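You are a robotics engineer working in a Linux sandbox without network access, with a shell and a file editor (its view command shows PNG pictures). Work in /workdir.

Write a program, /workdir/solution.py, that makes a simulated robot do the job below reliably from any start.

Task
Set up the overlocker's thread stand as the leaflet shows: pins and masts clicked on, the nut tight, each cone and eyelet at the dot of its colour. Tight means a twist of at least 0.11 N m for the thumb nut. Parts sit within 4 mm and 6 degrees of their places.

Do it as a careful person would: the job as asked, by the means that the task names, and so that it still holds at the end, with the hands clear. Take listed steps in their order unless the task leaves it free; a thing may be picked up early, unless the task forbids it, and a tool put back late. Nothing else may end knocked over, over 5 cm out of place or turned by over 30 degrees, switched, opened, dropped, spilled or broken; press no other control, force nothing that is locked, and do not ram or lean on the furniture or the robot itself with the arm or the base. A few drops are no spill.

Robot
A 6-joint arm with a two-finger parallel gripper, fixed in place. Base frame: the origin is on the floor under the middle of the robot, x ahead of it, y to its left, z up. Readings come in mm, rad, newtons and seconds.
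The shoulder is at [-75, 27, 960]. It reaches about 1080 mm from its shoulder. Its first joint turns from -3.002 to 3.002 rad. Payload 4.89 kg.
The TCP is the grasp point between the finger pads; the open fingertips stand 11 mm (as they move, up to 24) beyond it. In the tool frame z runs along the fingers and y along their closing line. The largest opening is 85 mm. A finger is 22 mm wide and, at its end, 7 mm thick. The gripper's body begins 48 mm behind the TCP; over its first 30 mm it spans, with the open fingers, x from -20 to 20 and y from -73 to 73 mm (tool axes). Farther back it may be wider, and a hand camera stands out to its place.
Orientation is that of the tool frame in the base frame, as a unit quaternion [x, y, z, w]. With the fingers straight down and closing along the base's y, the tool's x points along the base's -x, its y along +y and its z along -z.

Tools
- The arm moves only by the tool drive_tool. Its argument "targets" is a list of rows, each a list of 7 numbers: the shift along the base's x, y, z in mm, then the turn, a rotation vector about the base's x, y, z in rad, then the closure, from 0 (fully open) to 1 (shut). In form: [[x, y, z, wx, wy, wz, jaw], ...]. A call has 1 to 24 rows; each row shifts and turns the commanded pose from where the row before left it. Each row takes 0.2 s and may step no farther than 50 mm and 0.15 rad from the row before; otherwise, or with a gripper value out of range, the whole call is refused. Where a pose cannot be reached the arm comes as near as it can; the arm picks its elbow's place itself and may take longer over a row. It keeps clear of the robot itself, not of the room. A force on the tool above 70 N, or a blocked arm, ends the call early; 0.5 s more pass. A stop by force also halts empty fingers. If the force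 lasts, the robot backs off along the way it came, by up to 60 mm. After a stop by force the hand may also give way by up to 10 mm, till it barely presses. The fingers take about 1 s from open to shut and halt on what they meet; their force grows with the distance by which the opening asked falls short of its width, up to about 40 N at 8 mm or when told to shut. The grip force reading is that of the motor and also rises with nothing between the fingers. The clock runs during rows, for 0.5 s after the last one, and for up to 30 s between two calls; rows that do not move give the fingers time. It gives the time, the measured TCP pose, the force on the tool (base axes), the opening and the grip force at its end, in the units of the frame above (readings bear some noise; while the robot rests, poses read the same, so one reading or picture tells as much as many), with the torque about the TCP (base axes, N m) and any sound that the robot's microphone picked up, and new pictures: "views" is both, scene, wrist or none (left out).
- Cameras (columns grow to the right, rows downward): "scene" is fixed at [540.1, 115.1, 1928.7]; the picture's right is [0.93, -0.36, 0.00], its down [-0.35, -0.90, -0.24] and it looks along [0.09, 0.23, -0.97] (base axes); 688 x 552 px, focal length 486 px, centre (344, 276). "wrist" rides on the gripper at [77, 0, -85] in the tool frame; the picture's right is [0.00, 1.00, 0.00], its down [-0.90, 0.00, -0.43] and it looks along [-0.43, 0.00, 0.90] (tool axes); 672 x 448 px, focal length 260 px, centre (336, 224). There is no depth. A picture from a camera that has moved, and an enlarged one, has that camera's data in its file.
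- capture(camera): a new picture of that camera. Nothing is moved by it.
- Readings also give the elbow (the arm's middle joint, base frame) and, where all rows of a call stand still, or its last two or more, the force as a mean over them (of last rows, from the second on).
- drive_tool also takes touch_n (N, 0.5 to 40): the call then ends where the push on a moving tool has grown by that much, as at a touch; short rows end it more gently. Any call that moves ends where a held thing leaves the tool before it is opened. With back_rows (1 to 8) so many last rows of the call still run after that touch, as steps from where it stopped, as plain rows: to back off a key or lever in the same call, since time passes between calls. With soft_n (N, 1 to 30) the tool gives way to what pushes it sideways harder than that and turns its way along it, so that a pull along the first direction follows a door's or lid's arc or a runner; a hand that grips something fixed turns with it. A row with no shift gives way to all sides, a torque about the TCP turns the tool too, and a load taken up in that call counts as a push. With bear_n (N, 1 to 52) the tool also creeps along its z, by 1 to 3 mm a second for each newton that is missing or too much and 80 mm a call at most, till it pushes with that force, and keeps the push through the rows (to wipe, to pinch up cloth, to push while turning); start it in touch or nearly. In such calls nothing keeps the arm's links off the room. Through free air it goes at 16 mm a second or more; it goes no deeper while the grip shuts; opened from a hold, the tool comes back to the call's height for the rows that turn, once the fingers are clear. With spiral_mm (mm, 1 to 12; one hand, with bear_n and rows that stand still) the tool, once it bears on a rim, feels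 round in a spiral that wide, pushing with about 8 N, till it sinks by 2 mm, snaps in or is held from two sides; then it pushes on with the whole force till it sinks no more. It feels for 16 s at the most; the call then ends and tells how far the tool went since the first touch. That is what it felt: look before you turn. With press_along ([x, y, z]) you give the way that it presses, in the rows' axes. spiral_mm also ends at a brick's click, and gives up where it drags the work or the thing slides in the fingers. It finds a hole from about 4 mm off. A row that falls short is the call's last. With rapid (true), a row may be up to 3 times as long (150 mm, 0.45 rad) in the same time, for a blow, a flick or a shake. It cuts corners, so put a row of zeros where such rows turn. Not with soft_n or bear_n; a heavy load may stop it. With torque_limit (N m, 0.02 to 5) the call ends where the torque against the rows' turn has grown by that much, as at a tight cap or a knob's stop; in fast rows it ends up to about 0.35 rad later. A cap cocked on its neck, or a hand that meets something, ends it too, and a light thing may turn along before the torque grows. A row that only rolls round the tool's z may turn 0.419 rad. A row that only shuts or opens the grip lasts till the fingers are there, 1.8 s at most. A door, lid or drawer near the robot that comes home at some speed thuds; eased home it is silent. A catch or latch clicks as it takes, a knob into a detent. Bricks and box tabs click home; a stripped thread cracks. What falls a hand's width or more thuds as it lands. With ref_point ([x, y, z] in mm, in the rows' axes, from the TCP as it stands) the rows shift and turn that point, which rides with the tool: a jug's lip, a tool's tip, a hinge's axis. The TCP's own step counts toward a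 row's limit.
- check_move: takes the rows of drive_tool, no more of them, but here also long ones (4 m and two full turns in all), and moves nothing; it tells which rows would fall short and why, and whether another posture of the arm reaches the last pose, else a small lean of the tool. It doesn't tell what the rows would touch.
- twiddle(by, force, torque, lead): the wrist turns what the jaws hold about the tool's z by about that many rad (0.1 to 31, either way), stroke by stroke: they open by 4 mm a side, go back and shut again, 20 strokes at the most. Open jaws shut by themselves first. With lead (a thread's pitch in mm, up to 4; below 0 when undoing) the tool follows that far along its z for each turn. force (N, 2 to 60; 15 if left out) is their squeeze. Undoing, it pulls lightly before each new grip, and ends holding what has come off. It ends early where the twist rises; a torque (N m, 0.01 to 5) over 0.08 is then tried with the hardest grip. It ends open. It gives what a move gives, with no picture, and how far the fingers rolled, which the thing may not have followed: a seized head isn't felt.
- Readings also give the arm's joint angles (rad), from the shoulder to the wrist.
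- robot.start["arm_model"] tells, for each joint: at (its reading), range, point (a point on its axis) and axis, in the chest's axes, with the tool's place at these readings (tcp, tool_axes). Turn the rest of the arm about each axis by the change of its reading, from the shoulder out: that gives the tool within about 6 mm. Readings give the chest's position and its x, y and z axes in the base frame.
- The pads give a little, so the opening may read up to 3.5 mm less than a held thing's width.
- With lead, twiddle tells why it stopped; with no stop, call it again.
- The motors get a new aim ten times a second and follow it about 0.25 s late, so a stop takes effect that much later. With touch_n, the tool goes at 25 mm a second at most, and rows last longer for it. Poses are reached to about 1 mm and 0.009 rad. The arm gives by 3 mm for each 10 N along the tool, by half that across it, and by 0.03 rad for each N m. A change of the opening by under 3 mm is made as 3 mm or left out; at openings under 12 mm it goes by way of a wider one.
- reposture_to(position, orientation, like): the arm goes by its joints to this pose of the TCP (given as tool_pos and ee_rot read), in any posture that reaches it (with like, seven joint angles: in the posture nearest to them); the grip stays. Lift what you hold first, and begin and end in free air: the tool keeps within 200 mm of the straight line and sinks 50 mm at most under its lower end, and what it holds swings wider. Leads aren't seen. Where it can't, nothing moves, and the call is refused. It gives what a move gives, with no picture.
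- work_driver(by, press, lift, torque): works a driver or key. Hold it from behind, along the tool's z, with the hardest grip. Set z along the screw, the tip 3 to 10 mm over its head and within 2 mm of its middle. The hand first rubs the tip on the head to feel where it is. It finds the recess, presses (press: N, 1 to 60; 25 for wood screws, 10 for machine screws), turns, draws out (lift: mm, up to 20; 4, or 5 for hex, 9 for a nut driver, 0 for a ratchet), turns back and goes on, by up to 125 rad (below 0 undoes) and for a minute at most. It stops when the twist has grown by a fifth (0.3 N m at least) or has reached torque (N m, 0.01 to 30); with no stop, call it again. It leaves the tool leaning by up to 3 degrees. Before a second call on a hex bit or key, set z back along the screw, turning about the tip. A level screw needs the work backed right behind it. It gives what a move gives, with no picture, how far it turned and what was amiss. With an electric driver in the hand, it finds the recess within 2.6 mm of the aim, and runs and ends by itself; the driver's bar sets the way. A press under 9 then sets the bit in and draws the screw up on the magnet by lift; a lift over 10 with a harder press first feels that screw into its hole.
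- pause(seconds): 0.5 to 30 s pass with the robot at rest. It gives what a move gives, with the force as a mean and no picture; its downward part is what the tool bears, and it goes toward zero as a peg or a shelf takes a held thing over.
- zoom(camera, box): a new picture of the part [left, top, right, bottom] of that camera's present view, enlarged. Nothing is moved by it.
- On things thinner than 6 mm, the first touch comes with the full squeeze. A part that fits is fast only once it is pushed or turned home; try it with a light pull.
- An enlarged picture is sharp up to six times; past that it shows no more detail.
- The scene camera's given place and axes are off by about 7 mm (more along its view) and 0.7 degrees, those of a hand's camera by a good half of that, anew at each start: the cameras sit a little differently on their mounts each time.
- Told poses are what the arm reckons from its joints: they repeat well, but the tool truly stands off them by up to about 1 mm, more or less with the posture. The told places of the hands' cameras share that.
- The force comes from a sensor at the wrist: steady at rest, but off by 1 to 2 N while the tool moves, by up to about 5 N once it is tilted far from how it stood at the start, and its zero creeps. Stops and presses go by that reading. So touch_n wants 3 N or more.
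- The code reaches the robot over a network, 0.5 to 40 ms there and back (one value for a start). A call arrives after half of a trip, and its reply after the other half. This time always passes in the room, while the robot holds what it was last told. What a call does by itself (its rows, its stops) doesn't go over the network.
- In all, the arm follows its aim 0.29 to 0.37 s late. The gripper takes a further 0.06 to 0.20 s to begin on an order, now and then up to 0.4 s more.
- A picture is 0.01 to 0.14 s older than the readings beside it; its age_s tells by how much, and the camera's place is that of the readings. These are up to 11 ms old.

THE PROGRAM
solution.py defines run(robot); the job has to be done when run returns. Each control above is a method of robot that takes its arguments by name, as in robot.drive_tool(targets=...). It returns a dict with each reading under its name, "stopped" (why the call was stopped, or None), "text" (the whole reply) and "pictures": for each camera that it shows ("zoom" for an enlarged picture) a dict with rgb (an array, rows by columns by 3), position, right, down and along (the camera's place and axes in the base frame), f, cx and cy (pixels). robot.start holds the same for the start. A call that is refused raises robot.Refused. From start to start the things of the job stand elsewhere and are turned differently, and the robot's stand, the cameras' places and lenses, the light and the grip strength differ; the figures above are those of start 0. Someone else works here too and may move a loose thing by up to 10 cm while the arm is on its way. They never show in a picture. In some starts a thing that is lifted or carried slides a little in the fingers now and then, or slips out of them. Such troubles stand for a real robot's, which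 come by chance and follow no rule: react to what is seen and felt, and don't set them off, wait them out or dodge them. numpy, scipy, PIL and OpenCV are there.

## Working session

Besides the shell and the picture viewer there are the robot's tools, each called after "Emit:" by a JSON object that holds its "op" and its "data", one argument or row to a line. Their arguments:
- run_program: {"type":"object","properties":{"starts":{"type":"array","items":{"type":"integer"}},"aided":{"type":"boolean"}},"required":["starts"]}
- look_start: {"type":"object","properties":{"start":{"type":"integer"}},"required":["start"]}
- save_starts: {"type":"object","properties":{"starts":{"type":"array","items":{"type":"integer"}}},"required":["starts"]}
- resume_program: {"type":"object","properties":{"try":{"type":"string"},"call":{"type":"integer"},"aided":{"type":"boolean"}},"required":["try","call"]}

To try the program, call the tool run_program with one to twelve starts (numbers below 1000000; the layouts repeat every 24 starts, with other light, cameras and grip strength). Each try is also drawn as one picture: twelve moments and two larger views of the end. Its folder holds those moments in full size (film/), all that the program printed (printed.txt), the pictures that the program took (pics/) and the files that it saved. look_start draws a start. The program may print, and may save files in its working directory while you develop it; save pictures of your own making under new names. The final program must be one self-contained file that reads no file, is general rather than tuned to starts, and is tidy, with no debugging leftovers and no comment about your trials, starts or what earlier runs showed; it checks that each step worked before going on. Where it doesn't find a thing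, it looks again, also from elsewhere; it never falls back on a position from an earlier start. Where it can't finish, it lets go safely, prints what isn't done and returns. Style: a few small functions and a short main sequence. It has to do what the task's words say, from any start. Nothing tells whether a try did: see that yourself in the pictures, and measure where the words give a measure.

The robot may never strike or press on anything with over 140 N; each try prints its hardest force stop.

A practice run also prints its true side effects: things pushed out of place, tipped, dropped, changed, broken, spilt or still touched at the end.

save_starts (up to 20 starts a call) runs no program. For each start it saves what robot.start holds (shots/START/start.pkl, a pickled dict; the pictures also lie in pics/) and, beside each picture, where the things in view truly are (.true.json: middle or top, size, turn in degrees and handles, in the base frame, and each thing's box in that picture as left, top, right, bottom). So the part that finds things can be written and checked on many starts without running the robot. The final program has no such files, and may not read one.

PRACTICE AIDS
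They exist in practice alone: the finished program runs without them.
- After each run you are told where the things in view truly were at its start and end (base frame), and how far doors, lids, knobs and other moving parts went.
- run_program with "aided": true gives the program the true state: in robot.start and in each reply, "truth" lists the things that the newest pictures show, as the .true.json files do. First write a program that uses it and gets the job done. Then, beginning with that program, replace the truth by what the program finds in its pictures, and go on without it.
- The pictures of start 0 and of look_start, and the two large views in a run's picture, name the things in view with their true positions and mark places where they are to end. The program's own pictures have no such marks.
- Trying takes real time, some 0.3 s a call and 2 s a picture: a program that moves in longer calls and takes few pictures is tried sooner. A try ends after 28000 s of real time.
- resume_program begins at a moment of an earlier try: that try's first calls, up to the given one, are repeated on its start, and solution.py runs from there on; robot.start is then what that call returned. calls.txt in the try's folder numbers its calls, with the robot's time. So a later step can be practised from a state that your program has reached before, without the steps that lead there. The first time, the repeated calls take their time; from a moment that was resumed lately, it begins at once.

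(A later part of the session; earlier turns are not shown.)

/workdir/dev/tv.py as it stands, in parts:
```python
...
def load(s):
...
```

```bash
cd /workdir && cat src/d_plan.py src/e_arm.py
```

```text
# ---------------------------------------------------------------- planning

TIP_GAP, TIGHT, ROOMY = 1.8, 3.0, 25.0   # gaps: of fingertips over the table, the least elsewhere, on the way
STRADDLE, RELEASE = 18.0, 12.0           # how much wider than a thing the fingers are before and after holding it
MOST_LEAN = 75.0                         # degrees from straight down
HOVER = 16.0                             # how far over its seat a part is looked at


def gap(pose, boxes, points, rounded=False):
    """The distance, up to ROOMY, between a cloud of points and boxes, or cylinders, that ride on a pose."""
    local = pose[:3, :3].T @ points.T - (pose[:3, 3] @ pose[:3, :3])[:, None]
    if rounded:
        local[0], local[1] = np.sqrt(local[0] ** 2 + local[1] ** 2), 0
    low, high = boxes[:, 0, :, None], boxes[:, 1, :, None]
    local = local[:, ((local > low.min(0) - ROOMY) & (local < high.max(0) + ROOMY)).all(0)]
    outside = np.maximum(np.maximum(low - local, local - high), 0)
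    return np.sqrt((outside ** 2).sum(1).min(initial=ROOMY ** 2))


def posture_cost(joints):
    """Grows with the tool's lean and toward the ends of the joints' travel; infinite beyond them."""
    lean = np.arccos(np.clip(-skeleton(joints)[-1][..., 2, 2], -1, 1)) / DEG
    margin = np.minimum(joints - JOINT_LOW, JOINT_HIGH - joints)
    cost = lean ** 2 / 80 + (np.maximum(0.3 - margin, 0) * [0, 0, 90, 30, 30, 20]).sum(-1) + abs(joints[..., 5])
    return np.where((margin > 0).all(-1), cost, np.inf)


def cheapest(costs, surcharge):
    """The least total and its index; the costly surcharge is only worked out where it can matter."""
    best = np.inf, None
    for index in np.argsort(costs):
        if costs[index] >= best[0]:
            break
        best = min(best, (costs[index] + surcharge(index), index), key=lambda t: t[0])
    return best


class Obstacles:
    """The clutter and the things that the arm has to stay clear of."""

    def __init__(self, room, without=None):
        self.level = room.level
        self.points = np.concatenate([room.clutter, [[0, 0, 0]]] + [t.points for t in room.known if t is not without])
        self.tree = cKDTree(self.points)
        self.above = cache(lambda floor: self.points[self.points[:, 2] > floor + 0.5])

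    def clearance(self, joints, opening, floor=None, load=None):
        """The least gap round the arm, its hand and its load; the fingertips may come down to a floor."""
        bend, first, second, third, tool = skeleton(joints)
        limbs = np.linspace([bend, first, second, third], [first, second, third, tool[:3, 3] - 115 * tool[:3, 2]], 16)
        limb_gaps = np.minimum(self.tree.query(limbs, distance_upper_bound=80)[0], limbs[..., 2] - self.level)
        boxes = hand_boxes(opening)
        corners = apply(tool, box_corners(boxes))
        heights = corners[..., 2].min(1) - (floor or self.level)
        if floor:
            fingers = boxes[:, 1, 2] > 0
            heights[fingers] = np.where(heights[fingers] > 1, ROOMY, 0)
        gaps = [(limb_gaps - [50, 48, 45, 40]).min(), heights.min(), segment_distance(corners, bend, first).min() - 42,
                gap(tool, boxes, self.above(round(floor or self.level, 1)))]
        if load:
            part, pose = load[0], tool @ load[1]
            gaps += [gap(pose, part.boxes, self.points, rounded=not part.sides),
                     apply(pose, part.points)[:, 2].min() - self.level]
        return min(gaps)

    def crowding(self, tool, openings, rise, floor):
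        """The cost of working at a pose that the tool comes straight down to from rise above."""
        joints = joints_for(raised(tool, np.linspace(0, rise, int(rise / 22) + 2)))
        if np.isinf(posture_cost(joints)).any():
            return np.inf
        least = 15.0
        for step, opening in [(joints[0], openings[0])] + [(step, openings[1]) for step in joints]:
            least = min(least, self.clearance(step, opening, floor))
            if least < TIGHT:
                return np.inf
        return (15 - least) ** 2 / 3

    def route(self, start, goal, opening, load=None):
        """Legs of joint angles from start to goal, over the lowest arch that leaves room enough."""
        def lifted(joints, height):
            _, first, _, _, tool = skeleton(joints)
            angle = max(self.level + height - tool[2, 3], 0) / max(norm((first - SHOULDER)[:2]), 400)
            return joints - angle * np.array([0, 1, 0, 1, 0, 0])

        clearance = cache(lambda *joints: self.clearance(np.array(joints), opening, load=load))
        ends = [0.7 * min(clearance(*joints), ROOMY) for joints in (start, goal)]
        best = -np.inf, None, None
        for height in (0, 90, 130, 170, 220, 280, 340, 420):
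            stops = [start, lifted(start, height), lifted(goal, height), goal]
            legs = [np.linspace(a, b, 5 * int(abs(b - a) @ [35, 35, 25, 14, 12, 5] + 1) + 1) for a, b in pairwise(stops)]
            least = np.array([min(clearance(*joints) for joints in leg[::5]) for leg in legs])
            spare = min(least - [ends[0], min(ends) if height == 0 and len(legs[1]) < 25 else ROOMY - 2, ends[1]])
            best = max(best, (spare - height / 200, least.min(), legs), key=lambda t: t[0])
            if spare >= 0:
                return legs
        print(f"   route spare={best[0]:.0f} least {best[1]:.0f} ends={np.array(ends)}")  #DEV
        if best[1] < min(TIGHT, ends[0]):
            raise Setback("the arm finds no clear way")
        return best[2]


def viewpoints(target, leans, distances):
    """Tool poses from which the hand's camera has the target in plain sight, past the fingers."""
    sight = unit(np.array([-0.18, 0, 1]))
    return np.array([frame(target) @ turn(UP, yaw * DEG) @ turn(EY, (180 + lean) * DEG)
                     @ frame(-CAMERA[:3, 3] - distance * sight)
                     for yaw, lean, distance in product(range(0, 360, 20), leans, distances)])


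@dataclass
class Move:
    """How a thing is taken and where it is put."""
    cost: float
    pick: np.ndarray      # the tool's pose as it takes the thing
    grasp: np.ndarray     # the tool's pose in the thing's frame
    width: float
    askew: float          # how much wider the thing may be for not lying square to the fingers
    goal: np.ndarray = None
    seat: Seat = None


@dataclass
class Goals:
    """Poses in which a thing may be put, each with a cost."""
    poses: np.ndarray
    costs: np.ndarray
    depth: float = 0.0
    lean: float = MOST_LEAN


def rise_over(tool, opening, points):
    """How far the tool has to go up for its fingertips to be above these points."""
    return points[:, 2].max() - apply(tool, box_corners(hand_boxes(opening)))[..., 2].min() + 14


def grasps(thing, skews, rolls):
    """Ways to take a thing off the table, with the hand square to it but for a skew and a roll in degrees."""
    part, floor = thing.part, thing.points[:, 2].min()
    sides = turn(UP, np.array([0, np.pi])) if part.sides == 1 else [np.eye(4)]
    poses = [pose for pose in thing.pose @ part.spins() if abs(pose[2, 1]) < 0.12]
    for (rank, (height, width)), side, pose, skew, roll in product(enumerate(part.grips), sides, poses, skews, rolls):
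        station, askew = frame([0, 0, height]) @ side, 0.5 * (abs(skew) + abs(roll))
        pivot, tip = frame((pose @ station)[:3, 3]), fingertip(width)
        squared = pivot @ turn(UP, skew * DEG) @ inv(pivot) @ pose @ turn(UP, roll * DEG)
        depth = pivot[2, 3] - floor - TIP_GAP - np.sin(abs(roll) * DEG) * ((width + askew + STRADDLE) / 2 + 7)
        for pitched in station @ turn(EY, np.arange(0, 360, 5) * DEG):
            up = (squared @ pitched)[2, :3]
            if up[2] < -np.cos(MOST_LEAN * DEG) and depth > 3:
                centre, lowest = np.array([0, 0, tip - 16]), np.array([-11 * np.clip(6 * up[0], -1, 1), 0, tip])
                grasp = pitched @ frame(max(1 - depth / dot(centre - lowest, up), 0) * (centre - lowest) - centre)
                yield Move(6 * rank + 5 * askew, squared @ grasp, grasp, width, askew)


def best_goal(obstacles, part, grasp, width, goals):
    """The cost and the pose of the goal to which a part, so grasped, is best brought."""
    tools = goals.poses @ grasp
    costs = goals.costs + posture_cost(joints_for(tools))
    costs[(tools[:, 2, 2] > -np.cos((goals.lean + 1) * DEG)) | (abs(tools[:, 2, 1]) > 0.12)] = np.inf

    def crowding(k):
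        points = apply(goals.poses[k], part.points)
        rise = max(rise_over(tools[k], width, points), goals.depth + HOVER)
        return obstacles.crowding(tools[k], (width, width + RELEASE), rise, points[:, 2].min())

    cost, k = cheapest(costs, crowding)
    return cost, None if k is None else goals.poses[k]


def plan_move(room, thing, goals, skews=(0,), rolls=(0,)):
    """The best way to take a thing to one of the goals, or None."""
    part, obstacles, points = thing.part, Obstacles(room, without=thing), thing.points
    moves, endings = list(grasps(thing, skews, rolls)), {}

    def ending(move):
        key = move.grasp.round(1).tobytes()
        if key not in endings:
            fits = all(gap(move.grasp, hand_boxes(move.width + spare), part.points) > 1 for spare in (5, STRADDLE))
            endings[key] = best_goal(obstacles, part, move.grasp, move.width, goals) if fits else (np.inf, None)
        return endings[key]

    def surcharge(k):
        move = moves[k]
        opening = move.width + move.askew + STRADDLE
        if gap(move.pick, hand_boxes(opening), points) < 1:
            return np.inf
        rise = rise_over(move.pick, opening, points)
        cost = obstacles.crowding(move.pick, (move.width, opening), rise, points[:, 2].min())
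        return cost if np.isinf(cost) else cost + ending(move)[0]

    picks = np.array([move.pick for move in moves]).reshape(-1, 4, 4)
    cost, k = cheapest([move.cost for move in moves] + posture_cost(joints_for(picks)), surcharge)
    return None if k is None else replace(moves[k], cost=cost, goal=ending(moves[k])[1])


def free_spots(room, thing, tilt):
    """Goals at which a thing can rest with room round it and within easy reach."""
    rest = thing.part.resting(tilt, 0)
    spots = room.spots * [1, 1, 0] + room.level * UP
    spare = cKDTree(Obstacles(room, without=thing).points[:, :2]).query(spots[:, :2])[0]
    spare -= norm(apply(rest, thing.part.points)[:, :2]).max()
    costs = (norm(spots - thing.middle) / 20 + np.maximum(75 - spare, 0)
             + np.maximum(abs(norm((spots - SHOULDER)[:, :2]) - 620) - 90, 0) / 4)
    costs[spare < 25] = np.inf
    chosen = []
    while len(chosen) < 8 and np.isfinite(costs.min()):
        chosen.append((spots[costs.argmin()], costs.min()))
        costs[norm(spots - chosen[-1][0]) < 60] = np.inf
    if not chosen:
        raise Setback("the table has no free spot")
    sides = turn(UP, np.array([0, np.pi] if tilt % 180 else [0.0]))
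    turns = (turn(UP, np.arange(0, 360, 20) * DEG)[:, None] @ rest @ sides).reshape(-1, 4, 4)
    return Goals(np.concatenate([frame(spot) @ turns for spot, _ in chosen]),
                 np.repeat([cost for _, cost in chosen], len(turns)))


def places_to_lay(room, thing):
    """Goals at which a thing lies so that a leaning hand has room to stand it up from there."""
    goals, obstacles = free_spots(room, thing, thing.part.rests[1]), Obstacles(room, without=thing)
    for k, pose in enumerate(goals.poses):
        heading = np.arctan2(pose[1, 2], pose[0, 2])
        tool = frame(apply(pose, thing.part.middle)[0] + 22 * UP) @ turn(UP, heading) @ turn(EY, 230 * DEG)
        joints = joints_for(tool)
        roomy = np.isfinite(posture_cost(joints)) and obstacles.clearance(joints, 40, room.level) > 12
        goals.costs[k] += 140 if roomy else np.inf
    return goals


def plan(room, thing, seat):
    """The next move of a thing: to its seat, else upright within easy reach, else to lie where it can be stood up."""
    part = thing.part
    poses = room.seat_pose(seat) @ part.spins()
    move = thing.upright and plan_move(room, thing, Goals(poses, np.zeros(len(poses)), part.depth, part.lean))
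    if move:
        return replace(move, seat=seat)
    move = plan_move(room, thing, free_spots(room, thing, 0))
    if (not move or move.cost > 160) and not thing.upright:
        goals = places_to_lay(room, thing)
        moves = filter(None, [move, plan_move(room, thing, goals)])
        move = min(moves, key=lambda move: move.cost, default=None)
        move = move or plan_move(room, thing, goals, (0, -12, 12, -24, 24), (0, -10, 10, -20, 20))
    return move and replace(move, cost=move.cost + 200)


# ---------------------------------------------------------------- the arm

STILL = [np.zeros(6)]


class Arm:
    """The robot's controls, in terms of poses."""

    def __init__(self, robot):
        self.robot, self.reading = robot, robot.start
        self.opening = FULL_OPENING   # as asked for
        self.mount = np.eye(4)        # from the hand camera's told pose to its true one
        self.sounds = ""

    @property
    def pose(self):
        return frame(self.reading["tool_pos"], Rotation.from_quat(self.reading["ee_rot"]).as_matrix())

    @property
    def joints(self):
        return np.delete(self.reading["joint angles"], 2)

    @property
    def width(self):
        return max(self.reading["gripper_width"], 0)

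    def call(self, control, **arguments):
        self.reading = getattr(self.robot, control)(**arguments)
        self.sounds += str(self.reading.get("heard", ""))
        return self.reading["stopped"]

    def drive(self, rows, **options):
        """Runs rows of shifts and turns; returns why they were stopped, if they were."""
        targets = [[*map(float, row), 1 - self.opening / FULL_OPENING] for row in rows]
        for first in range(0, len(targets), 24):
            stopped = self.call("drive_tool", targets=targets[first:first + 24], **options)
            if stopped:
                return stopped
        return None

    def move(self, *poses, **options):
        """Goes through poses in straight lines; returns why it was stopped, if it was."""
        rows = []
        for step in (between(a, b) for a, b in pairwise([self.pose, *poses])):
            count = int(max(norm(step[:3]) / 49, norm(step[3:]) / 0.148)) + 1
            rows += [step / count] * count
        return self.drive(rows + STILL * ("touch_n" not in options), **options)

    def follow(self, legs):
        """Goes along legs of joint angles, with a halt after each so as not to cut the corner."""
        poses = [self.pose]
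        for leg in legs:
            path = skeleton(leg)[-1]
            for pose, after in pairwise(path):
                step = between(poses[-1], after)
                if norm(step[:3]) > 49 or norm(step[3:]) > 0.148:
                    poses.append(pose)
            poses += [path[-1]] * 2
        if self.move(*poses[1:]):
            raise Setback(f"the arm was {self.reading['stopped']}")
        if abs(self.joints - legs[-1][-1]).max() > 0.25:
            raise Setback("the arm did not get where it was sent")

    def settle(self, goal):
        """Moves to a pose and takes out what it can of the error that remains."""
        for _ in range(3):
            if self.move(goal):
                raise Setback(f"the arm was {self.reading['stopped']}")
            if norm(between(self.pose, goal) * [1, 1, 0.3, 70, 70, 70]) < 0.7:
                return

    def grip(self, opening):
        self.opening = float(np.clip(opening, 0, FULL_OPENING))
        self.drive(STILL * 3)

    def hand_view(self):
        """A picture from the hand, and the tool's pose as it was taken."""
        view = View.of(self.robot.capture(camera="wrist")["pictures"]["wrist"])
        tool = view.pose @ inv(CAMERA)
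        view.pose = view.pose @ self.mount
        return view.without(apply(tool, box_corners(hand_boxes(self.width)))), tool

    def scene_view(self, fix, sharp):
        """A picture from the fixed camera; a sharp one is pieced together from four enlargements."""
        view = View.of(self.robot.capture(camera="scene")["pictures"]["scene"])
        if sharp:
            height, width = view.hidden.shape
            rgb = np.float32(cv2.resize(view.rgb, None, fx=2, fy=2))
            for x, y in product((0, width // 2), (0, height // 2)):
                tile = self.robot.zoom(camera="scene", box=[x, y, x + width // 2, y + height // 2])
                tile = cv2.resize(tile["pictures"]["zoom"]["rgb"], (width, height))
                window = rgb[2 * y:2 * y + height, 2 * x:2 * x + width]
                window[:] = tile * (blurred(window, 8) + 4) / (blurred(tile, 8) + 4)
            view = View(rgb, np.zeros(rgb.shape[:2], np.uint8), view.pose, 2 * view.f, 2 * view.centre + 0.5)
        view.pose = fix @ view.pose
        *limbs, tool = skeleton(self.joints)
        ends = [SHOULDER, *limbs, tool[:3, 3]]
        cube = box_corners(np.array([[[-55] * 3, [55] * 3]]))[0]
        return view.without([np.r_[a + cube, b + cube] for a, b in pairwise(ends)])
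```

```bash
cd /workdir && cat src/f_job.py build.py dev/hooks.py
```

```text
# ---------------------------------------------------------------- the job

DOTS = Part("dots", [], BASE.marks)


def fit_camera(views, base):
    """The hand camera's error on its mount and the base's pose, from views of the base's dots."""
    def unpack(values):
        return twist(values[:6]), frame(values[6:9]) @ base @ turn(UP, values[9])

    def residuals(values):
        mount, pose = unpack(values)
        misfits = [misfit(replace(view, pose=view.pose @ mount), pose, m) for view, m in zip(views, matches)]
        return np.concatenate(misfits + [values[:6] / [4, 4, 4, 0.008, 0.008, 0.008] / 2])

    values = np.zeros(10)
    poses = [locate(view, BASE, base, base, [12, 12, 10, 0, 0, 0.03])[0] for view in views]
    matches = [edge_matches(view, DOTS, pose, 3) for view, pose in zip(views, poses)]
    for _ in range(3):
        values = least_squares(residuals, values, loss="cauchy", f_scale=0.6, x_scale="jac").x
        mount, pose = unpack(values)
        matches = [edge_matches(replace(view, pose=view.pose @ mount), DOTS, pose, 2.5) for view in views]
    errors = [np.median(abs(misfit(replace(view, pose=view.pose @ mount), pose, m)))
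              for view, m in zip(views, matches) if len(m[0]) > 50]
    print("   camera", values[:3], values[3:6] / DEG, "base", pose[:3, 3], np.array(errors))  #DEV
    if len(errors) < 4 or max(errors) > 0.7:
        raise Setback("the views of the base do not agree")
    return mount, pose


class Job:
    """The steps of the work, each with the check that it worked."""

    def __init__(self, robot):
        self.arm = Arm(robot)
        self.room = Room(View.of(robot.start["pictures"]["scene"]))
        self.held = None        # the thing in the hand
        self.hold = None        # its pose in the tool frame
        self.held_width = 0.0

    # ------------------------------------------------------------ getting about

    def travel_to_joints(self, joints):
        load = self.held and (self.held.part, self.hold)
        opening = self.arm.width if self.held else self.arm.opening
        self.arm.follow(Obstacles(self.room, self.held).route(self.arm.joints, joints, opening, load))

    def travel(self, tool):
        joints = joints_for(tool)
        if np.isinf(posture_cost(joints)):
            raise Setback("a place is out of reach")
        self.travel_to_joints(joints)

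    def park(self, side=1):
        """Folds the arm away, to one side of the table."""
        x, y, _ = self.room.centre - SHOULDER
        self.travel_to_joints(np.array([np.arctan2(y, x) + 1.1 * side - 0.2, -0.35, 2.3, 1.95, np.pi / 2, 0]))

    def look_at(self, target):
        """Takes the hand's camera to a view of a point and returns that view."""
        poses = viewpoints(target, (0, 20, -20, 40, -40), (210, 260, 330))
        joints, obstacles = joints_for(poses), Obstacles(self.room)
        costs = posture_cost(joints) + abs(joints - self.arm.joints) @ [0, 0, 0, 3, 3, 3]
        costs += norm((poses @ CAMERA)[:, :3, 3] - target) / 6
        _, k = cheapest(costs, lambda k: 0 if obstacles.clearance(joints[k], FULL_OPENING) > ROOMY - 1 else np.inf)
        if k is None:
            raise Setback("a place cannot be looked at")
        self.travel_to_joints(joints[k])
        return self.arm.hand_view()[0]

    # ------------------------------------------------------------ finding things

    def get_bearings(self):
        """Finds the base, and on it sets both cameras right and measures the table's height."""
        room = self.room
        self.park()
        room.base.pose, room.scene_fix = None, np.eye(4)
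        ground = room.ground(self.arm.scene_view(room.scene_fix, sharp=False))
        room.find_base(ground)
        room.map_table(ground)
        rough = room.base.pose
        views = [self.calibration_view(joints) for joints in self.calibration_postures()]
        score, pose = max(room.ground(views[0]).search(BASE, lambda point: room.level), key=lambda t: t[0],
                          default=(0, rough))
        self.arm.mount, room.base.pose = fit_camera(views, pose)
        room.scene_fix, room.level = room.base.pose @ inv(rough), room.base.pose[2, 3]
        self.park()
        ground = room.ground(self.arm.scene_view(room.scene_fix, sharp=True))
        if ground.match(BASE, room.base.pose, 4)[0] < RECOGNISED:
            raise Setback("the base has moved")
        room.recognise(ground)
        room.map_table(ground)

    def calibration_postures(self):
        """Postures, well above all loose things, that show the base's dots from as many sides as can be."""
        room = self.room
        poses = viewpoints(apply(room.base.pose, np.array([0, DOT_Y / 2, PLATE]))[0], (0, 22, -22), (280, 330))
        joints, obstacles = joints_for(poses), Obstacles(room)
        fit = [k for k in np.flatnonzero(posture_cost(joints) < 25)
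               if poses[k, 2, 3] > room.level + 185 and obstacles.clearance(joints[k], FULL_OPENING) > ROOMY - 1]
        if len(fit) < 6:
            raise Setback("the base cannot be looked at")
        chosen = [min(fit, key=lambda k: posture_cost(joints[k]))]
        while len(chosen) < 6:
            chosen.append(max(fit, key=lambda k: norm((joints[chosen] - joints[k]) * [0, 1, 1, 3, 3, 1]).min()))
        return joints[chosen[:1] + sorted(chosen[1:], key=lambda k: joints[k, 5])]

    def calibration_view(self, joints):
        obstacles = Obstacles(self.room)
        obstacles.level += 120
        self.arm.mount = np.eye(4)
        self.arm.follow(obstacles.route(self.arm.joints, joints, FULL_OPENING))
        return self.arm.hand_view()[0]

    def survey(self):
        """Looks over the whole table with the fixed camera."""
        self.park()
        self.room.recognise(self.room.ground(self.arm.scene_view(self.room.scene_fix, sharp=True)))

    def search_for(self, parts):
        """Looks, from the fixed camera and then from the hand, until a loose one of the parts is found."""
        room = self.room
        self.survey()
        lookouts = [spot for spot in room.spots if norm((spot - SHOULDER)[:2]) < 980]
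        while lookouts and not any(thing.part in parts and not thing.seat for thing in room.known):
            spot = min(lookouts, key=lambda spot: norm(spot - room.base.middle))
            lookouts = [other for other in lookouts if norm(other - spot) > 220]
            with suppress(Setback):
                room.recognise(room.ground(self.look_at(spot)))

    def measure(self, view, thing, spread):
        """Fits a thing's outline to a view, without what stands in front of it; returns pose and score."""
        depth = view.local(thing.middle)[2] + 10
        others = [other for other in self.room.known if other not in (thing, self.room.base)
                  and (thing.part is BASE or view.local(other.middle)[2] < depth)]
        view = view.without([shape for other in others for shape in other.shapes])
        return locate(view, thing.part, thing.pose, frame(thing.middle), spread)

    def examine(self, thing):
        """Measures a loose thing from near by, and its neighbours with it."""
        for _ in range(3):
            expected = thing.middle
            view = self.look_at(expected)
            self.room.recognise(self.room.ground(view))
            if thing.pose is None:
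                raise Setback(f"the {thing.part.name} is not where it was")
            if norm(thing.middle - expected) < 40:
                turns = thing.part.sides or not thing.upright
                thing.pose, score = self.measure(view, thing, [4, 4, 0, 0, 0, 0.1 * bool(turns)])
                print(f"   examine {thing.part.name} {score:.2f} {thing.middle} moved {thing.middle - expected} {TRUTH(thing)}")  #DEV
                if score > 0.4:
                    return
        raise Setback(f"the {thing.part.name} cannot be made out")

    def measure_base(self, view):
        pose, score = self.measure(view, self.room.base, [5, 5, 0, 0, 0, 0.03])
        print(f"   base {score:.2f} {between(self.room.base.pose, pose)[[0, 1, 5]] * [1, 1, 1 / DEG]}")  #DEV
        if score < 0.55:
            raise Setback("the base is not where it was")
        self.room.move_base(pose)

    def measure_hold(self):
        """Sees how the thing in the hand sits now; returns the view."""
        view, tool = self.arm.hand_view()
        thing = self.held
        pose, score = locate(view, thing.part, tool @ self.hold, tool, [8, 0, 12, 0, 0.3, 0])
        print(f"   hold {score:.2f} {between(self.hold, inv(tool) @ pose) * [1, 1, 1, 1 / DEG, 1 / DEG, 1 / DEG]}")  #DEV
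        if score < 0.35:
            raise Setback(f"the {thing.part.name} does not sit in the hand as it should")
        if norm(apply(pose, thing.part.points) - apply(tool @ self.hold, thing.part.points)).max() < 3:
            pose = locate(view, thing.part, tool @ self.hold, tool, [1.5, 1, 1, 0.01, 0.02, 0])[0]
            print(f"        fine {between(self.hold, inv(tool) @ pose) * [1, 1, 1, 1 / DEG, 1 / DEG, 1 / DEG]}")  #DEV
        thing.pose, self.hold = pose, inv(tool) @ pose
        return view

    # ------------------------------------------------------------ handling things

    def take(self, thing, move):
        """Grips a thing and lifts it off the table."""
        arm = self.arm
        arm.grip(move.width + move.askew + STRADDLE)
        self.travel(raised(move.pick, rise_over(move.pick, arm.opening, thing.points)))
        if arm.move(move.pick, touch_n=6) and arm.pose[2, 3] > move.pick[2, 3] + 2.5:
            raise Setback(f"the fingers met something on the way to the {thing.part.name}")
        arm.grip(0)
        slip = between(move.pick, arm.pose)
        print(f"   grip {arm.width} slip {slip[:3]} {slip[3:] / DEG} force {arm.reading['ft_force']}")  #DEV
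        if not -4.5 < arm.width - move.width < 4.5 + move.askew:
            raise Setback(f"the fingers did not get the {thing.part.name}")
        slip = np.r_[slip[:3] @ move.pick[:3, :3], slip[3:] @ move.pick[:3, :3]] * [1, 0, 1, 0, 1, 0]
        self.held, self.hold, self.held_width = thing, inv(move.grasp @ twist(slip)), arm.width
        if arm.move(raised(arm.pose, 30)) or not self.still_holds():
            raise Setback(f"the {thing.part.name} slipped")

    def still_holds(self):
        return self.held is not None and self.arm.width > self.held_width - 4

    def let_go(self):
        """Opens the fingers and lifts them clear of the thing."""
        arm, thing = self.arm, self.held
        thing.pose, self.held = arm.pose @ self.hold, None
        arm.grip(arm.width + RELEASE)
        arm.move(raised(arm.pose, rise_over(arm.pose, arm.opening, thing.points)), touch_n=8)
        arm.grip(FULL_OPENING) if Obstacles(self.room).clearance(arm.joints, FULL_OPENING) > 8 else None

    def set_down(self, goal):
        """Puts the thing in the hand on the table."""
        arm, thing = self.arm, self.held
        self.travel(raised(goal, 25) @ inv(self.hold))
        with suppress(Setback):
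            self.measure_hold()
        tool = goal @ inv(self.hold)
        arm.move(raised(tool, 25))
        if not arm.move(raised(tool, -15), touch_n=3) or not self.still_holds():
            raise Setback(f"the {thing.part.name} did not come down on the table")
        print(f"   down {between(tool, arm.pose)[:3]}")  #DEV
        self.let_go()
        thing.pose = frame((thing.pose - goal)[:3, 3] * [1, 1, 0]) @ goal

    def put_on(self, seat, goal):
        """Brings the part in the hand home on its seat."""
        arm, room, part = self.arm, self.room, seat.part
        spin = inv(room.seat_pose(seat)) @ goal
        hover = raised(goal, part.depth + HOVER) @ inv(self.hold)
        self.travel(frame(room.base.pose[:3, :3] @ seat.entry) @ hover)
        arm.move(hover)
        for _ in range(3):
            self.measure_base(self.measure_hold())
            home = room.seat_pose(seat) @ spin @ inv(self.hold)
            if np.isinf(posture_cost(joints_for(home))):
                break
            arm.move(raised(home, part.depth + HOVER))
            arm.settle(raised(home, part.depth + 4))
            if self.tighten(home) if part is NUT else self.push_home(part, home):
                thing = self.held
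                self.let_go()
                thing.seat, thing.pose = seat, room.seat_pose(seat)
                return self.check_seated(thing)
            if not self.still_holds():
                break
            arm.move(raised(home, part.depth + HOVER))
        raise Setback(f"the {part.name} did not go home")

    def push_home(self, part, home):
        """Lowers the part, feels for the hole if it lands on the rim, and pushes; tells if it is home."""
        arm = self.arm
        arm.sounds = ""
        arm.move(raised(home, -4), touch_n=4)
        print(f"   touch {between(home, arm.pose)[:3]} {arm.reading['ft_force']} {arm.reading['ft_torque']}")  #DEV
        if part.clicks or arm.pose[2, 3] > home[2, 3] + 2:
            stopped = arm.drive(STILL * 5, bear_n=part.push, spiral_mm=4, press_along=[0, 0, -1])
            print(f"   spiral {between(home, arm.pose)[:3]} {arm.reading['ft_force']} {arm.sounds} {stopped} {arm.reading.get('the tool went since the first touch')}")  #DEV
        return self.still_holds() and abs(arm.pose[2, 3] - home[2, 3]) < 3 and (not part.clicks or bool(arm.sounds))

    def tighten(self, home):
        arm = self.arm
        arm.move(raised(home, -4), touch_n=3)
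        print(f"   touch {between(home, arm.pose)[:3]} {arm.reading['ft_force']} {arm.reading['ft_torque']}")  #DEV
        for _ in range(5):
            stopped = arm.call("twiddle", by=31, force=20, torque=0.16, lead=1)
            print(arm.reading["text"], between(home, arm.pose)[:3])  #DEV
            if stopped:
                return True
        return False

    def check_seated(self, thing):
        view = self.look_at(thing.middle)
        self.measure_base(view)
        pose, score = self.measure(view, thing, [5, 5, 0, 0, 0, 0])
        print(f"   seated {thing.part.name} {score:.2f} {between(thing.pose, pose)[:3]} {TRUTH(thing)}")  #DEV

    # ------------------------------------------------------------ the leaflet's steps

    def advance(self, seats):
        """Takes one part a move further: on to its seat or, if it lies badly for that, to a better place."""
        room = self.room
        outward = (room.base.pose[:3, 3] - SHOULDER) @ room.base.pose[:3, 0]
        loose = [thing for thing in room.known if not thing.seat and any(thing.part is seat.part for seat in seats)]
        if not loose:
            return self.search_for([seat.part for seat in seats])

        def seat_for(thing):
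            return max((seat for seat in seats if seat.part is thing.part), key=lambda seat: seat.place[0] * outward)

        def effort(thing):
            move = plan(room, thing, seat_for(thing))
            return 300 * thing.setbacks + (move.cost if move else 1000) - np.sign(outward) * seat_for(thing).place[0]

        thing = min(loose, key=effort) if len(loose) > 1 else loose[0]
        thing.setbacks += 1
        self.examine(thing)
        move = plan(room, thing, seat_for(thing))
        if not move:
            raise Setback(f"there is no way to take the {thing.part.name}")
        print(f"   plan {thing.part.name} cost {move.cost:.0f} w {move.width} askew {move.askew} up {move.goal[2, 2]:.0f} lean {np.degrees(np.arccos(-move.pick[2, 2])):.0f}->{np.degrees(np.arccos(-(move.goal @ move.grasp)[2, 2])):.0f} q {joints_for(move.pick)} -> {joints_for(move.goal @ move.grasp)}")  #DEV
        self.take(thing, move)
        if move.seat:
            self.put_on(move.seat, move.goal)
        else:
            self.set_down(move.goal)
        thing.setbacks -= 1

    def recover(self):
        """Gets the hand empty and clear, and looks at the table afresh."""
        arm, room, thing = self.arm, self.room, self.held
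        if self.still_holds():
            arm.move(raised(arm.pose, 40), touch_n=10)
            thing.pose = arm.pose @ self.hold
            for tilt in thing.part.rests:
                goals = free_spots(room, thing, tilt)
                _, goal = best_goal(Obstacles(room, thing), thing.part, inv(self.hold), arm.width, goals)
                if goal is not None and self.held:
                    self.set_down(goal)
        elif thing:
            thing.pose, self.held = None, None
        arm.grip(max(arm.width + RELEASE, arm.opening))
        arm.move(raised(arm.pose, 60), touch_n=10)
        self.survey()

    def complete(self, step):
        for _ in range(3 * len(step) + 6):
            seats = [seat for seat in step if not self.room.is_filled(seat)]
            if not seats:
                return True
            try:
                CHECKPOINT(self)  #DEV
                self.advance(seats)
            except Setback as setback:
                print(f"Trying again: {setback}.")
                self.recover()
        return False


def run(robot):
    job = Job(robot)
    RESTORE(job) or job.get_bearings()
    for step in LEAFLET:
        if not job.complete(step):
            break
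    job.park()
"""build.py final | dev [stop N] [resume TRY CALL] [extra FILE]"""
import sys, glob, base64, zlib, re
a = sys.argv[1:]
s = ''.join(open(f).read() for f in sorted(glob.glob('/workdir/src/*.py')))
if a[0] == 'final':
    s = ''.join(l for l in s.splitlines(True) if '#DEV' not in l).replace('RESTORE(job) or ', '')
else:
    stop = a[a.index('stop') + 1] if 'stop' in a else None
    state, c0 = '', 0
    if 'resume' in a:
        t, c0 = a[a.index('resume') + 1:][:2]
        state = base64.b64encode(zlib.compress(open(f'/workdir/runs/{t}/state{c0}.pkl', 'rb').read())).decode()
    s += f'\nSTOP_AFTER = {stop}\nCALL0 = {c0}\nSTATE = "{state}"\n' + open('/workdir/dev/hooks.py').read()
    if 'extra' in a: s += open(a[a.index('extra') + 1]).read()
open('/workdir/solution.py', 'w').write(s)
compile(s, 'solution.py', 'exec'); print(len(s.splitlines()), 'lines')


# ---- development hooks
import pickle, base64, time, traceback, zlib
np.set_printoptions(precision=2, suppress=True, linewidth=220)
_D = dict(calls=0, truth=[], t0=time.time(), n=0)
_PARTS = {p.name: p for p in [BASE, PIN, HOLDER, MAST, EXTENSION, BAR, NUT, *CONES.values()]}
_SEATS = [s for step in LEAFLET for s in step]
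def TRUTH(thing):
    if not _D['truth']: return ''
    t = min(_D['truth'], key=lambda t: norm(np.array(t['centre']) - thing.middle))
    return f"| true {t['name']} {np.array(t['centre']) - thing.middle} yaw {t['yaw']} tilt {t.get('tilt')} z {t.get('foot_top_z')}"
def CHECKPOINT(job):
    r = job.room
    st = dict(room={k: v for k, v in vars(r).items() if k not in ('things', 'base')}, base=r.base.pose, mount=job.arm.mount, opening=job.arm.opening,
              things=[(t.part.name, t.pose, _SEATS.index(t.seat) if t.seat else None) for t in r.things], reading={k: v for k, v in job.arm.reading.items() if k != 'pictures'})
    pickle.dump(st, open(f"state{_D['calls']}.pkl", 'wb'))
    print(f"@call {_D['calls']} clock {job.arm.reading['clock']} real {time.time() - _D['t0']:.0f} cpu {time.process_time():.0f}")
    if STOP_AFTER is not None:
        _D['n'] += 1
        if _D['n'] > STOP_AFTER: raise SystemExit
def RESTORE(job):
    if not STATE: return False
    st = pickle.loads(zlib.decompress(base64.b64decode(STATE))); r = job.room
    vars(r).update(st['room']); r.base.pose = st['base']; job.arm.mount = st['mount']; job.arm.opening = st['opening']; job.arm.reading = st['reading']
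    for t, (n, p, s) in zip(r.things, st['things']): t.pose, t.seat = p, None if s is None else _SEATS[s]
    _D['calls'] = CALL0
    return True
class _Spy:
    def __init__(s, robot):
        s.robot, s.Refused, s.start = robot, robot.Refused, robot.start
        if STATE: s.start = dict(s.start, pictures=dict(scene=dict(rgb=np.full((40, 40, 3), 99, np.uint8), position=[0, 0, 2000], right=[1, 0, 0], down=[0, -1, 0], along=[0, 0, -1], f=1, cx=1, cy=1)))
    def __getattr__(s, name):
        def call(**kw):
            r = getattr(s.robot, name)(**kw); _D['calls'] += 1; _D['last'] = r.get('text')
            if r.get('pictures') and 'truth' in r: _D['truth'] = r['truth']
            if r.get('stopped') and 'touch_n' not in kw and 'bear_n' not in kw or r.get('heard') not in (None, 'snap'): print('   !', _D['calls'], name, r['stopped'], r.get('heard'))
            return r
        return call
_run = run
def run(robot):
    try: _run(_Spy(robot))
    except SystemExit: pass
    except Exception: print(traceback.format_exc()[-700:], _D.get('last'))
    print(f"end calls {_D['calls']} real {time.time() - _D['t0']:.0f} cpu {time.process_time():.0f}")
```

```bash
cd /workdir && ls runs runs/* | head -100 && cat runs/009*/printed.txt; cat dev/tp.py dev/mont.py
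```

```text
runs:
002_start0
003_start0
004_start0
005_start0
006_start0
007_start1
007_start11
007_start2
007_start3
007_start8
007_start9
008_start0
009_start0

runs/002_start0:
calls.txt
film
film.png
pics
printed.txt
solution.py

runs/003_start0:
calls.txt
film
film.png
pics
printed.txt
solution.py

runs/004_start0:
calls.txt
film
film.png
log.pkl
pics
printed.txt
solution.py

runs/005_start0:
calls.txt
film
film.png
pics
printed.txt
solution.py

runs/006_start0:
calls.txt
film
film.png
pics
printed.txt
solution.py

runs/007_start1:
calls.txt
film
film.png
log.pkl
pics
printed.txt
solution.py

runs/007_start11:
calls.txt
film
film.png
log.pkl
pics
printed.txt
solution.py

runs/007_start2:
calls.txt
film
film.png
log.pkl
pics
printed.txt
solution.py

runs/007_start3:
calls.txt
film
film.png
log.pkl
pics
printed.txt
solution.py

runs/007_start8:
calls.txt
film
film.png
log.pkl
pics
printed.txt
solution.py
gs
    self.park()
    ~~~~~~~~~^^
  File "solution.py", line 1094, in park
    self.travel_to_joints(np.array([np.arctan2(y, x) + 1.1 * side - 0.2, -0.35, 2.3, 1.95, np.pi / 2, 0]))
    ~~~~~~~~~~~~~~~~~~~~~^^^^^^^^^^^^^^^^^^^^^^^^^^^^^^^^^^^^^^^^^^^^^^^^^^^^^^^^^^^^^^^^^^^^^^^^^^^^^^^^^
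  File "solution.py", line 1083, in travel_to_joints
    self.arm.follow(Obstacles(self.room, self.held).route(self.arm.joints, joints, opening, load))
    ~~~~~~~~~~~~~~~^^^^^^^^^^^^^^^^^^^^^^^^^^^^^^^^^^^^^^^^^^^^^^^^^^^^^^^^^^^^^^^^^^^^^^^^^^^^^^^
  File "solution.py", line 998, in follow
    raise Setback("the arm did not get where it was sent")
<run_path>.Setback: the arm did not get where it was sent
 clock: 2.8
tool_pos: [-30.5, 390.0, 986.1]
ee_rot: [-0.503, 0.864, 0.0, -0.002]
ft_force: [0.1, 0.8, -0.3]
ft_torque: [-0.13, 0.01, 0.01]
gripper_width: 85.1
gripper_force: 0.2
joint angles: [1.456, -0.202, 0.0, 2.161, 1.955, 1.567, 0.401]
elbow: [43.2, -84.2, 1376.0]
out of reach, approached as far as the arm can: row 10 (row 10: the arm would meet the robot's body; short by 17.0 mm and 0.105 rad)
joints allow a turn about the tool's z of: [2.618, -3.316]
chest position: [0.0, 0.1, 960.0]
chest axes: [[1.0, 0.0, 0.0], [0.0, 1.0, 0.0], [0.0, 0.0, 1.0]]
end calls 1 real 2 cpu 1
import pickle,time,sys,glob,os,io,contextlib
exec(''.join(open(f).read() for f in sorted(glob.glob('/workdir/src/*.py'))))
np.set_printoptions(precision=2, suppress=True, linewidth=220)
TRUTH=lambda t:''
PARTS={p.name:p for p in [BASE,PIN,HOLDER,MAST,EXTENSION,BAR,NUT,*CONES.values()]}
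def room_of(s):
    f=f'dev/room{s}.pkl'
    if not os.path.exists(f):
        L=pickle.load(open(f'runs/007_start{s}/log.pkl','rb')); GT=pickle.load(open('dev/gt7.pkl','rb'))
        full=L[1][1]['pictures']['scene']; t=[r['pictures']['zoom'] for k,r in L if k=='tile']
        big=cv2.resize(full['rgb'],None,fx=2,fy=2); q=[big[y:y+552,x:x+688] for x in (0,688) for y in (0,552)]
        ims=[a['rgb']*(blurred(b,8)+4)/(blurred(a['rgb'],8)+4) for a,b in zip(t,q)]
        v=View.of(dict(t[0],rgb=np.hstack([np.vstack(ims[:2]),np.vstack(ims[2:])]))); v.pose=v.pose@twist(GT[s][0])
        r=Room(View.of(full)); t0=time.time(); g=r.ground(v); r.find_base(g); r.recognise(g); r.map_table(g); print('survey',time.time()-t0)
        pickle.dump((dict((k,x) for k,x in vars(r).items() if k not in('things','base')),r.base.pose,[t.pose for t in r.things]),open(f,'wb'))
    d,b,ps=pickle.load(open(f,'rb')); r=Room.__new__(Room); vars(r).update(d); r.base=Thing(BASE,b)
    r.things=[Thing(seat.part,p) for seat,p in zip([x for st in LEAFLET for x in st],ps)]
    return r
class FakeArm:
    def __init__(s): s.joints=np.array([1.5,-.35,2.3,1.95,1.57,0]); s.opening=s.width=85.; s.n=0
    def follow(s,legs): s.joints=legs[-1][-1]
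    def hand_view(s): return None,None
class Dry(Job):
    def __init__(s,room): s.room=room; s.arm=FakeArm(); s.held=None
    def examine(s,thing): s.arm.opening=85; s.look_at(thing.middle)
    def take(s,thing,m):
        s.arm.opening=m.width+m.askew+STRADDLE; s.travel(raised(m.pick,rise_over(m.pick,s.arm.opening,thing.points)))
        s.held,s.hold,s.arm.width=thing,inv(m.grasp),m.width; s.arm.joints=joints_for(raised(m.pick,30))
    def put(s,goal,h,e=(0,0,0)):
        t=s.held; s.travel(frame(e)@raised(goal,h)@inv(s.hold)); t.pose=goal; s.held=None; tool=goal@inv(s.hold)
        s.arm.opening=s.arm.width+RELEASE; s.arm.joints=joints_for(raised(tool,rise_over(tool,s.arm.opening,t.points))); return t
    def set_down(s,goal): s.put(goal,25)
    def put_on(s,seat,goal): t=s.put(goal,seat.part.depth+HOVER,s.room.base.pose[:3,:3]@seat.entry); t.seat=seat; s.look_at(t.middle)
    def recover(s): raise SystemExit
    def search_for(s,p): raise Setback('lost')
CHECKPOINT=lambda j:0
if __name__=='__main__':
  for s in map(int,sys.argv[1:]):
    job=Dry(room_of(s)); t0=time.time(); print('== start',s,len(job.room.clutter),len(job.room.spots))
    for step in LEAFLET:
        try: job.complete(step)
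        except SystemExit: print('FAILED'); break
    print('time',time.time()-t0)
import sys, cv2, numpy as np
out, cols, scale = sys.argv[1], int(sys.argv[2]), float(sys.argv[3])
ims=[cv2.imread(f) for f in sys.argv[4:]]
h=max(i.shape[0] for i in ims); w=max(i.shape[1] for i in ims)
t=[]
for f,i in zip(sys.argv[4:],ims):
    c=np.zeros((h,w,3),np.uint8); c[:i.shape[0],:i.shape[1]]=i
    c=cv2.resize(c,None,fx=scale,fy=scale,interpolation=cv2.INTER_AREA)
    cv2.putText(c,f.split('/')[-1][:-4],(3,13),0,0.45,(255,0,255),1); t.append(c)
while len(t)%cols: t.append(t[0]*0)
cv2.imwrite(out,np.vstack([np.hstack(t[i:i+cols]) for i in range(0,len(t),cols)]))
```

View /workdir/start0/pics/000_scene.png

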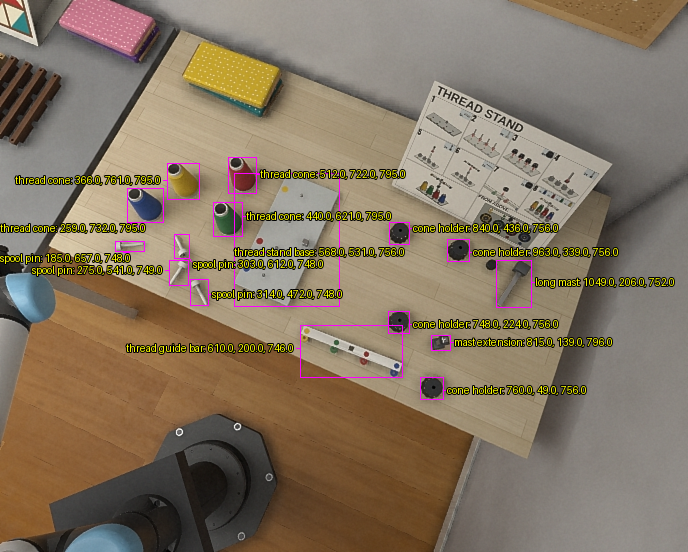

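View /workdir/runs/009_start0/film.png

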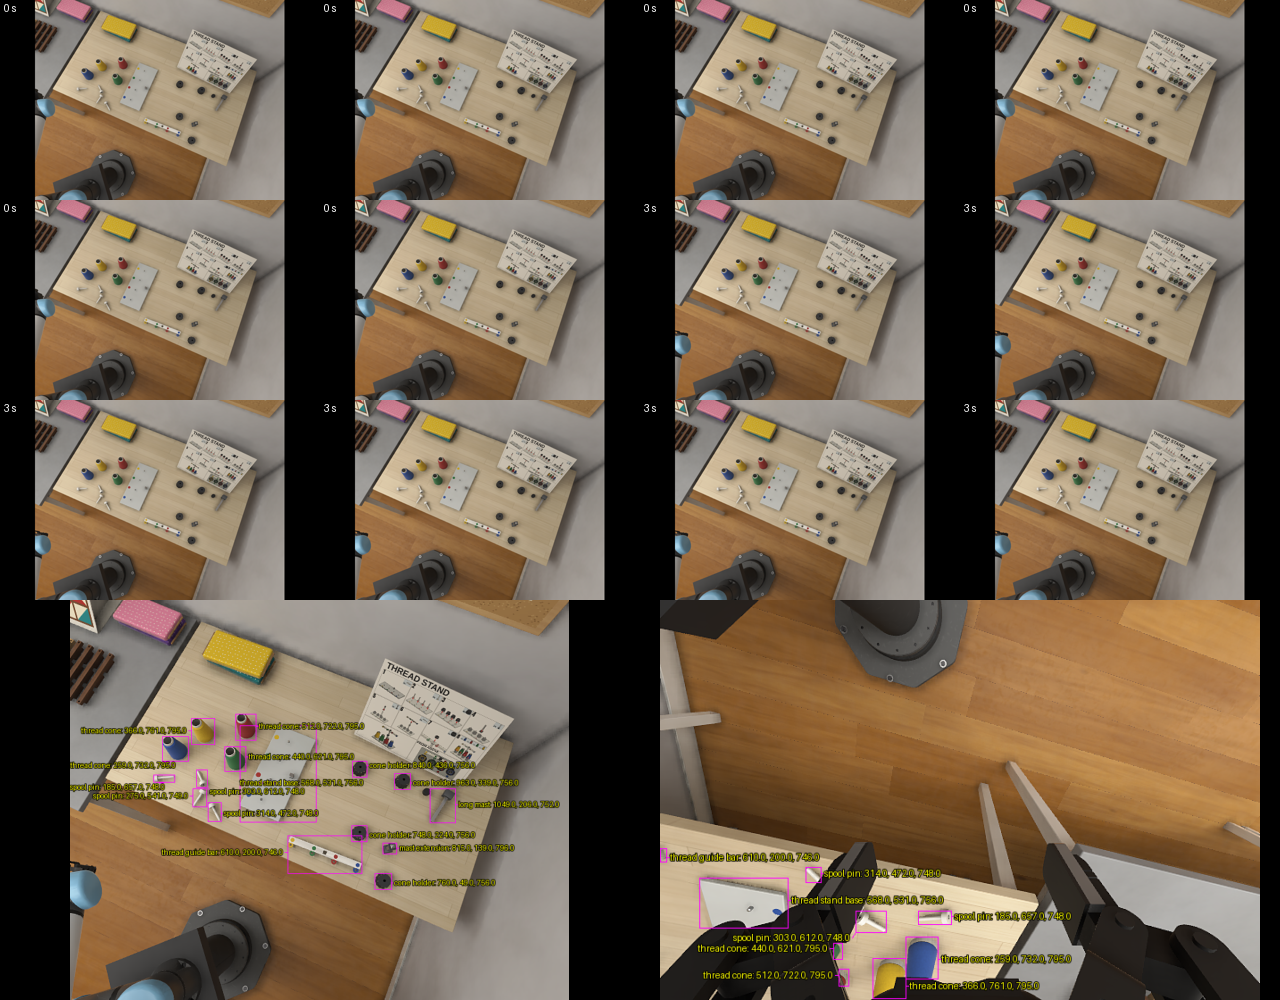

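```bash
cd /workdir && cat runs/007_start1/solution.py; python3 -c "
import pickle,glob
for s in range(12):
    d=pickle.load(open(f'shots/{s}/start.pkl','rb'))
    print(s,d['tool_pos'],d['joint angles'],d['pictures']['scene']['position'])
"
```

```text
import numpy as np, cv2, pickle, json, time
from scipy.spatial.transform import Rotation as Rot
np.set_printoptions(precision=2, suppress=True, linewidth=200)
UP = np.array([0., 0., 1.])
AXIS1 = np.array([60., 0., 960.])
UPPER, FORE, SIDE, WRIST, TOOL = 425., 392., 134., 100., 242.1
Q_LO = np.array([-2.967, -1.658, 0.035, -1.152, -2.967, -3.054])
Q_HI = np.array([2.967, 1.955, 2.862, 4.765, 2.967, 3.054])
def unit(v):
    v = np.asarray(v, float)
    return v / np.linalg.norm(v, axis=-1, keepdims=True)
def rot(v):
    return Rot.from_rotvec(v).as_matrix()
def forward(q):
    q = np.asarray(q, float)
    s = lambda a: np.sin(a)[..., None]
    c = lambda a: np.cos(a)[..., None]
    ex, ey = np.eye(3)[:2]
    r, l = c(q[..., 0]) * ex + s(q[..., 0]) * ey, c(q[..., 0]) * ey - s(q[..., 0]) * ex
    elbow = AXIS1 + UPPER * (s(q[..., 1]) * r + c(q[..., 1]) * UP)
    a = q[..., 1] + q[..., 2]
    w1 = elbow + FORE * (s(a) * r + c(a) * UP)
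    b = q[..., 3] - a
    u, n = c(b) * r + s(b) * UP, s(b) * r - c(b) * UP
    z = s(q[..., 4]) * n + c(q[..., 4]) * l
    v = np.cross(z, u)
    x = -c(q[..., 5]) * u - s(q[..., 5]) * v
    centre = w1 + SIDE * l + WRIST * u
    return centre + TOOL * z, np.stack([x, np.cross(z, x), z], -1)
def inverse(p, R):
    z, x = R[..., 2], R[..., 0]
    w = p - TOOL * z - AXIS1
    rho = np.hypot(w[..., 0], w[..., 1])
    q1 = np.arctan2(w[..., 1], w[..., 0]) - np.arcsin(np.minimum(SIDE / rho, 1))
    r = np.stack([np.cos(q1), np.sin(q1), 0 * q1], -1)
    l = np.cross(UP, r)
    dot = lambda a, b: (a * b).sum(-1)
    u = unit(np.cross(z, l))
    a, h = dot(w - WRIST * u, r), (w - WRIST * u)[..., 2]
    cos3 = (a * a + h * h - UPPER ** 2 - FORE ** 2) / (2 * UPPER * FORE)
    q3 = np.arccos(np.clip(cos3, -1, 1))
    q2 = np.arctan2(a, h) - np.arctan2(FORE * np.sin(q3), UPPER + FORE * np.cos(q3))
    q4 = q2 + q3 + np.arctan2(u[..., 2], dot(u, r))
    return np.stack([q1, q2, q3, q4, np.arccos(dot(z, l)), np.arctan2(-dot(x, np.cross(z, u)), -dot(x, u))], -1)
def pose(r):
    return np.array(r['tool_pos']), Rot.from_quat(r['ee_rot']).as_matrix()
def joints(r):
    return np.delete(r['joint angles'], 2)
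def tool_rot(yaw, tilt=0.):
    "camera toward azimuth yaw, fingers leaning toward it by tilt"
    h = np.array([np.cos(yaw), np.sin(yaw), 0])
    z = np.sin(tilt) * h - np.cos(tilt) * UP
    x = np.cos(tilt) * h + np.sin(tilt) * UP
    return np.stack([x, np.cross(z, x), z], -1)
class Arm:
    def __init__(s, robot):
        s.robot = robot; s.r = robot.start; s.jaw = 0.
    def drive(s, path, jaw=None, **kw):
        p, R = pose(s.r); rows = []
        if jaw is not None: s.jaw = jaw
        for p2, R2 in path:
            w = Rot.from_matrix(R2 @ R.T).as_rotvec()
            n = int(max(np.linalg.norm(p2 - p) / 49, np.linalg.norm(w) / .148)) + 1
            rows += [[*((p2 - p) / n), *(w / n), s.jaw]] * n
            p, R = p2, R2
        for i in range(0, len(rows), 24):
            s.r = s.robot.drive_tool(targets=[list(map(float, x)) for x in rows[i:i + 24]], **kw)
            if s.r['stopped']: print('STOP', s.r['stopped']); break
        return s.r
    def goto(s, p, R, jaw=None):
        q0, q1 = joints(s.r), inverse(np.array(p, float), R)
        P, Rs = forward(np.linspace(q0, q1, 200))
        L = np.maximum(np.linalg.norm(np.diff(P, axis=0), axis=1).sum() / 42, sum(Rot.from_matrix(a @ b.T).magnitude() for a, b in zip(Rs[1:], Rs[:-1])) / .13)
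        P, Rs = forward(np.linspace(q0, q1, int(L) + 2)[1:-1])
        return s.drive(list(zip(P, Rs)) + [(np.array(p, float), R)], jaw)
    def line(s, p, R=None, jaw=None, **kw):
        return s.drive([(np.array(p, float), pose(s.r)[1] if R is None else R)], jaw, **kw)
CAM_P = np.array([77., 0, -85]); 
LOG=[]
def keep(tag, r):
    LOG.append((tag, {k: v for k, v in r.items() if k != 'text'})); return r
def run(robot):
    arm = Arm(robot)
    r = keep('start', robot.start)
    b = [t for t in r['truth'] if 'base' in t['name']][0]; yaw0 = np.radians(b['yaw']); b = np.array(b['centre'])
    az = np.arctan2(b[1], b[0] - 60)
    c = r['pictures']['scene']; side = np.sign(np.cross([np.cos(az), np.sin(az), 0], c['position'] - AXIS1)[2])
    q = np.array([az + (0.9 if side < 0 else 0.9), -.35, 2.3, 1.95, 1.57, 0])
    arm.goto(*forward(q))
    keep('scene', robot.capture(camera='scene'))
    for x in (0, 344):
        for y in (0, 276):
            keep('tile', robot.zoom(camera='scene', box=[x, y, x + 344, y + 276]))
    dots = b + rot([0, 0, yaw0]) @ [0, -61, -4]
    for yaw, tilt, dist in [(-2.6, -.0, 260), (-1.6, 0.4, 340), (-1.2,-.4,300), (0, -.45, 300), (1.2, -.4, 300), (1.6, .4, 340), (2.6, 0.3, 270)]:
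        R = tool_rot(az + np.pi + yaw, tilt)
        p = dots - R @ unit([-.15, 0, 1]) * dist - R @ CAM_P
        q = inverse(p, R)
        if q[2] < .1 or abs(q[5]) > 3: print('skip', yaw); continue
        arm.goto(p, R)
        keep('cal', robot.capture(camera='wrist'))
    pickle.dump(LOG, open('log.pkl', 'wb'))
0 [29.4, 540.6, 984.1] [1.377, 0.152, 0.0, 1.822, 1.974, 1.571, 1.377] [ 540.1  115.1 1928.7]
1 [82.6, 573.3, 1078.0] [1.295, 0.166, 0.0, 1.557, 1.723, 1.571, 1.297] [ 616.9   58.3 1905.4]
2 [38.2, 514.0, 1061.0] [1.349, 0.031, 0.0, 1.749, 1.78, 1.571, 1.349] [ 801.9 -101.2 1774.6]
3 [437.4, 427.1, 1003.3] [0.611, 0.201, 0.0, 1.712, 1.913, 1.571, 0.609] [ 156.5  127.5 2195. ]
4 [318.3, 370.7, 1021.5] [0.661, -0.099, 0.0, 1.979, 1.88, 1.571, 0.66] [ 686.7   21.2 1871.4]
5 [532.7, 173.0, 1051.5] [0.082, 0.009, 0.0, 1.796, 1.806, 1.571, 0.082] [ 390.5  335.6 1942.1]
6 [358.0, 485.7, 1018.2] [0.782, 0.19, 0.0, 1.684, 1.873, 1.569, 0.782] [ 286.1  224.4 2274. ]
7 [302.4, -394.9, 984.4] [-1.312, -0.035, 0.0, 2.021, 1.986, 1.571, -1.312] [ 324.  -262.2 1929.6]
8 [440.3, -345.4, 1028.3] [-1.002, 0.049, 0.0, 1.817, 1.866, 1.571, -1.0] [  51.  -271.9 2237.3]
9 [509.3, 334.6, 994.5] [0.398, 0.185, 0.0, 1.756, 1.941, 1.571, 0.398] [ 339.8 -106.7 2159.3]
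10 [252.0, 413.4, 1053.3] [0.838, -0.11, 0.0, 1.906, 1.796, 1.573, 0.836] [ 283.1  319.3 1923.2]
11 [552.7, 92.2, 983.6] [-0.086, 0.058, 0.0, 1.929, 1.986, 1.571, -0.087] [ 543.1  -25.7 1904.1]
```

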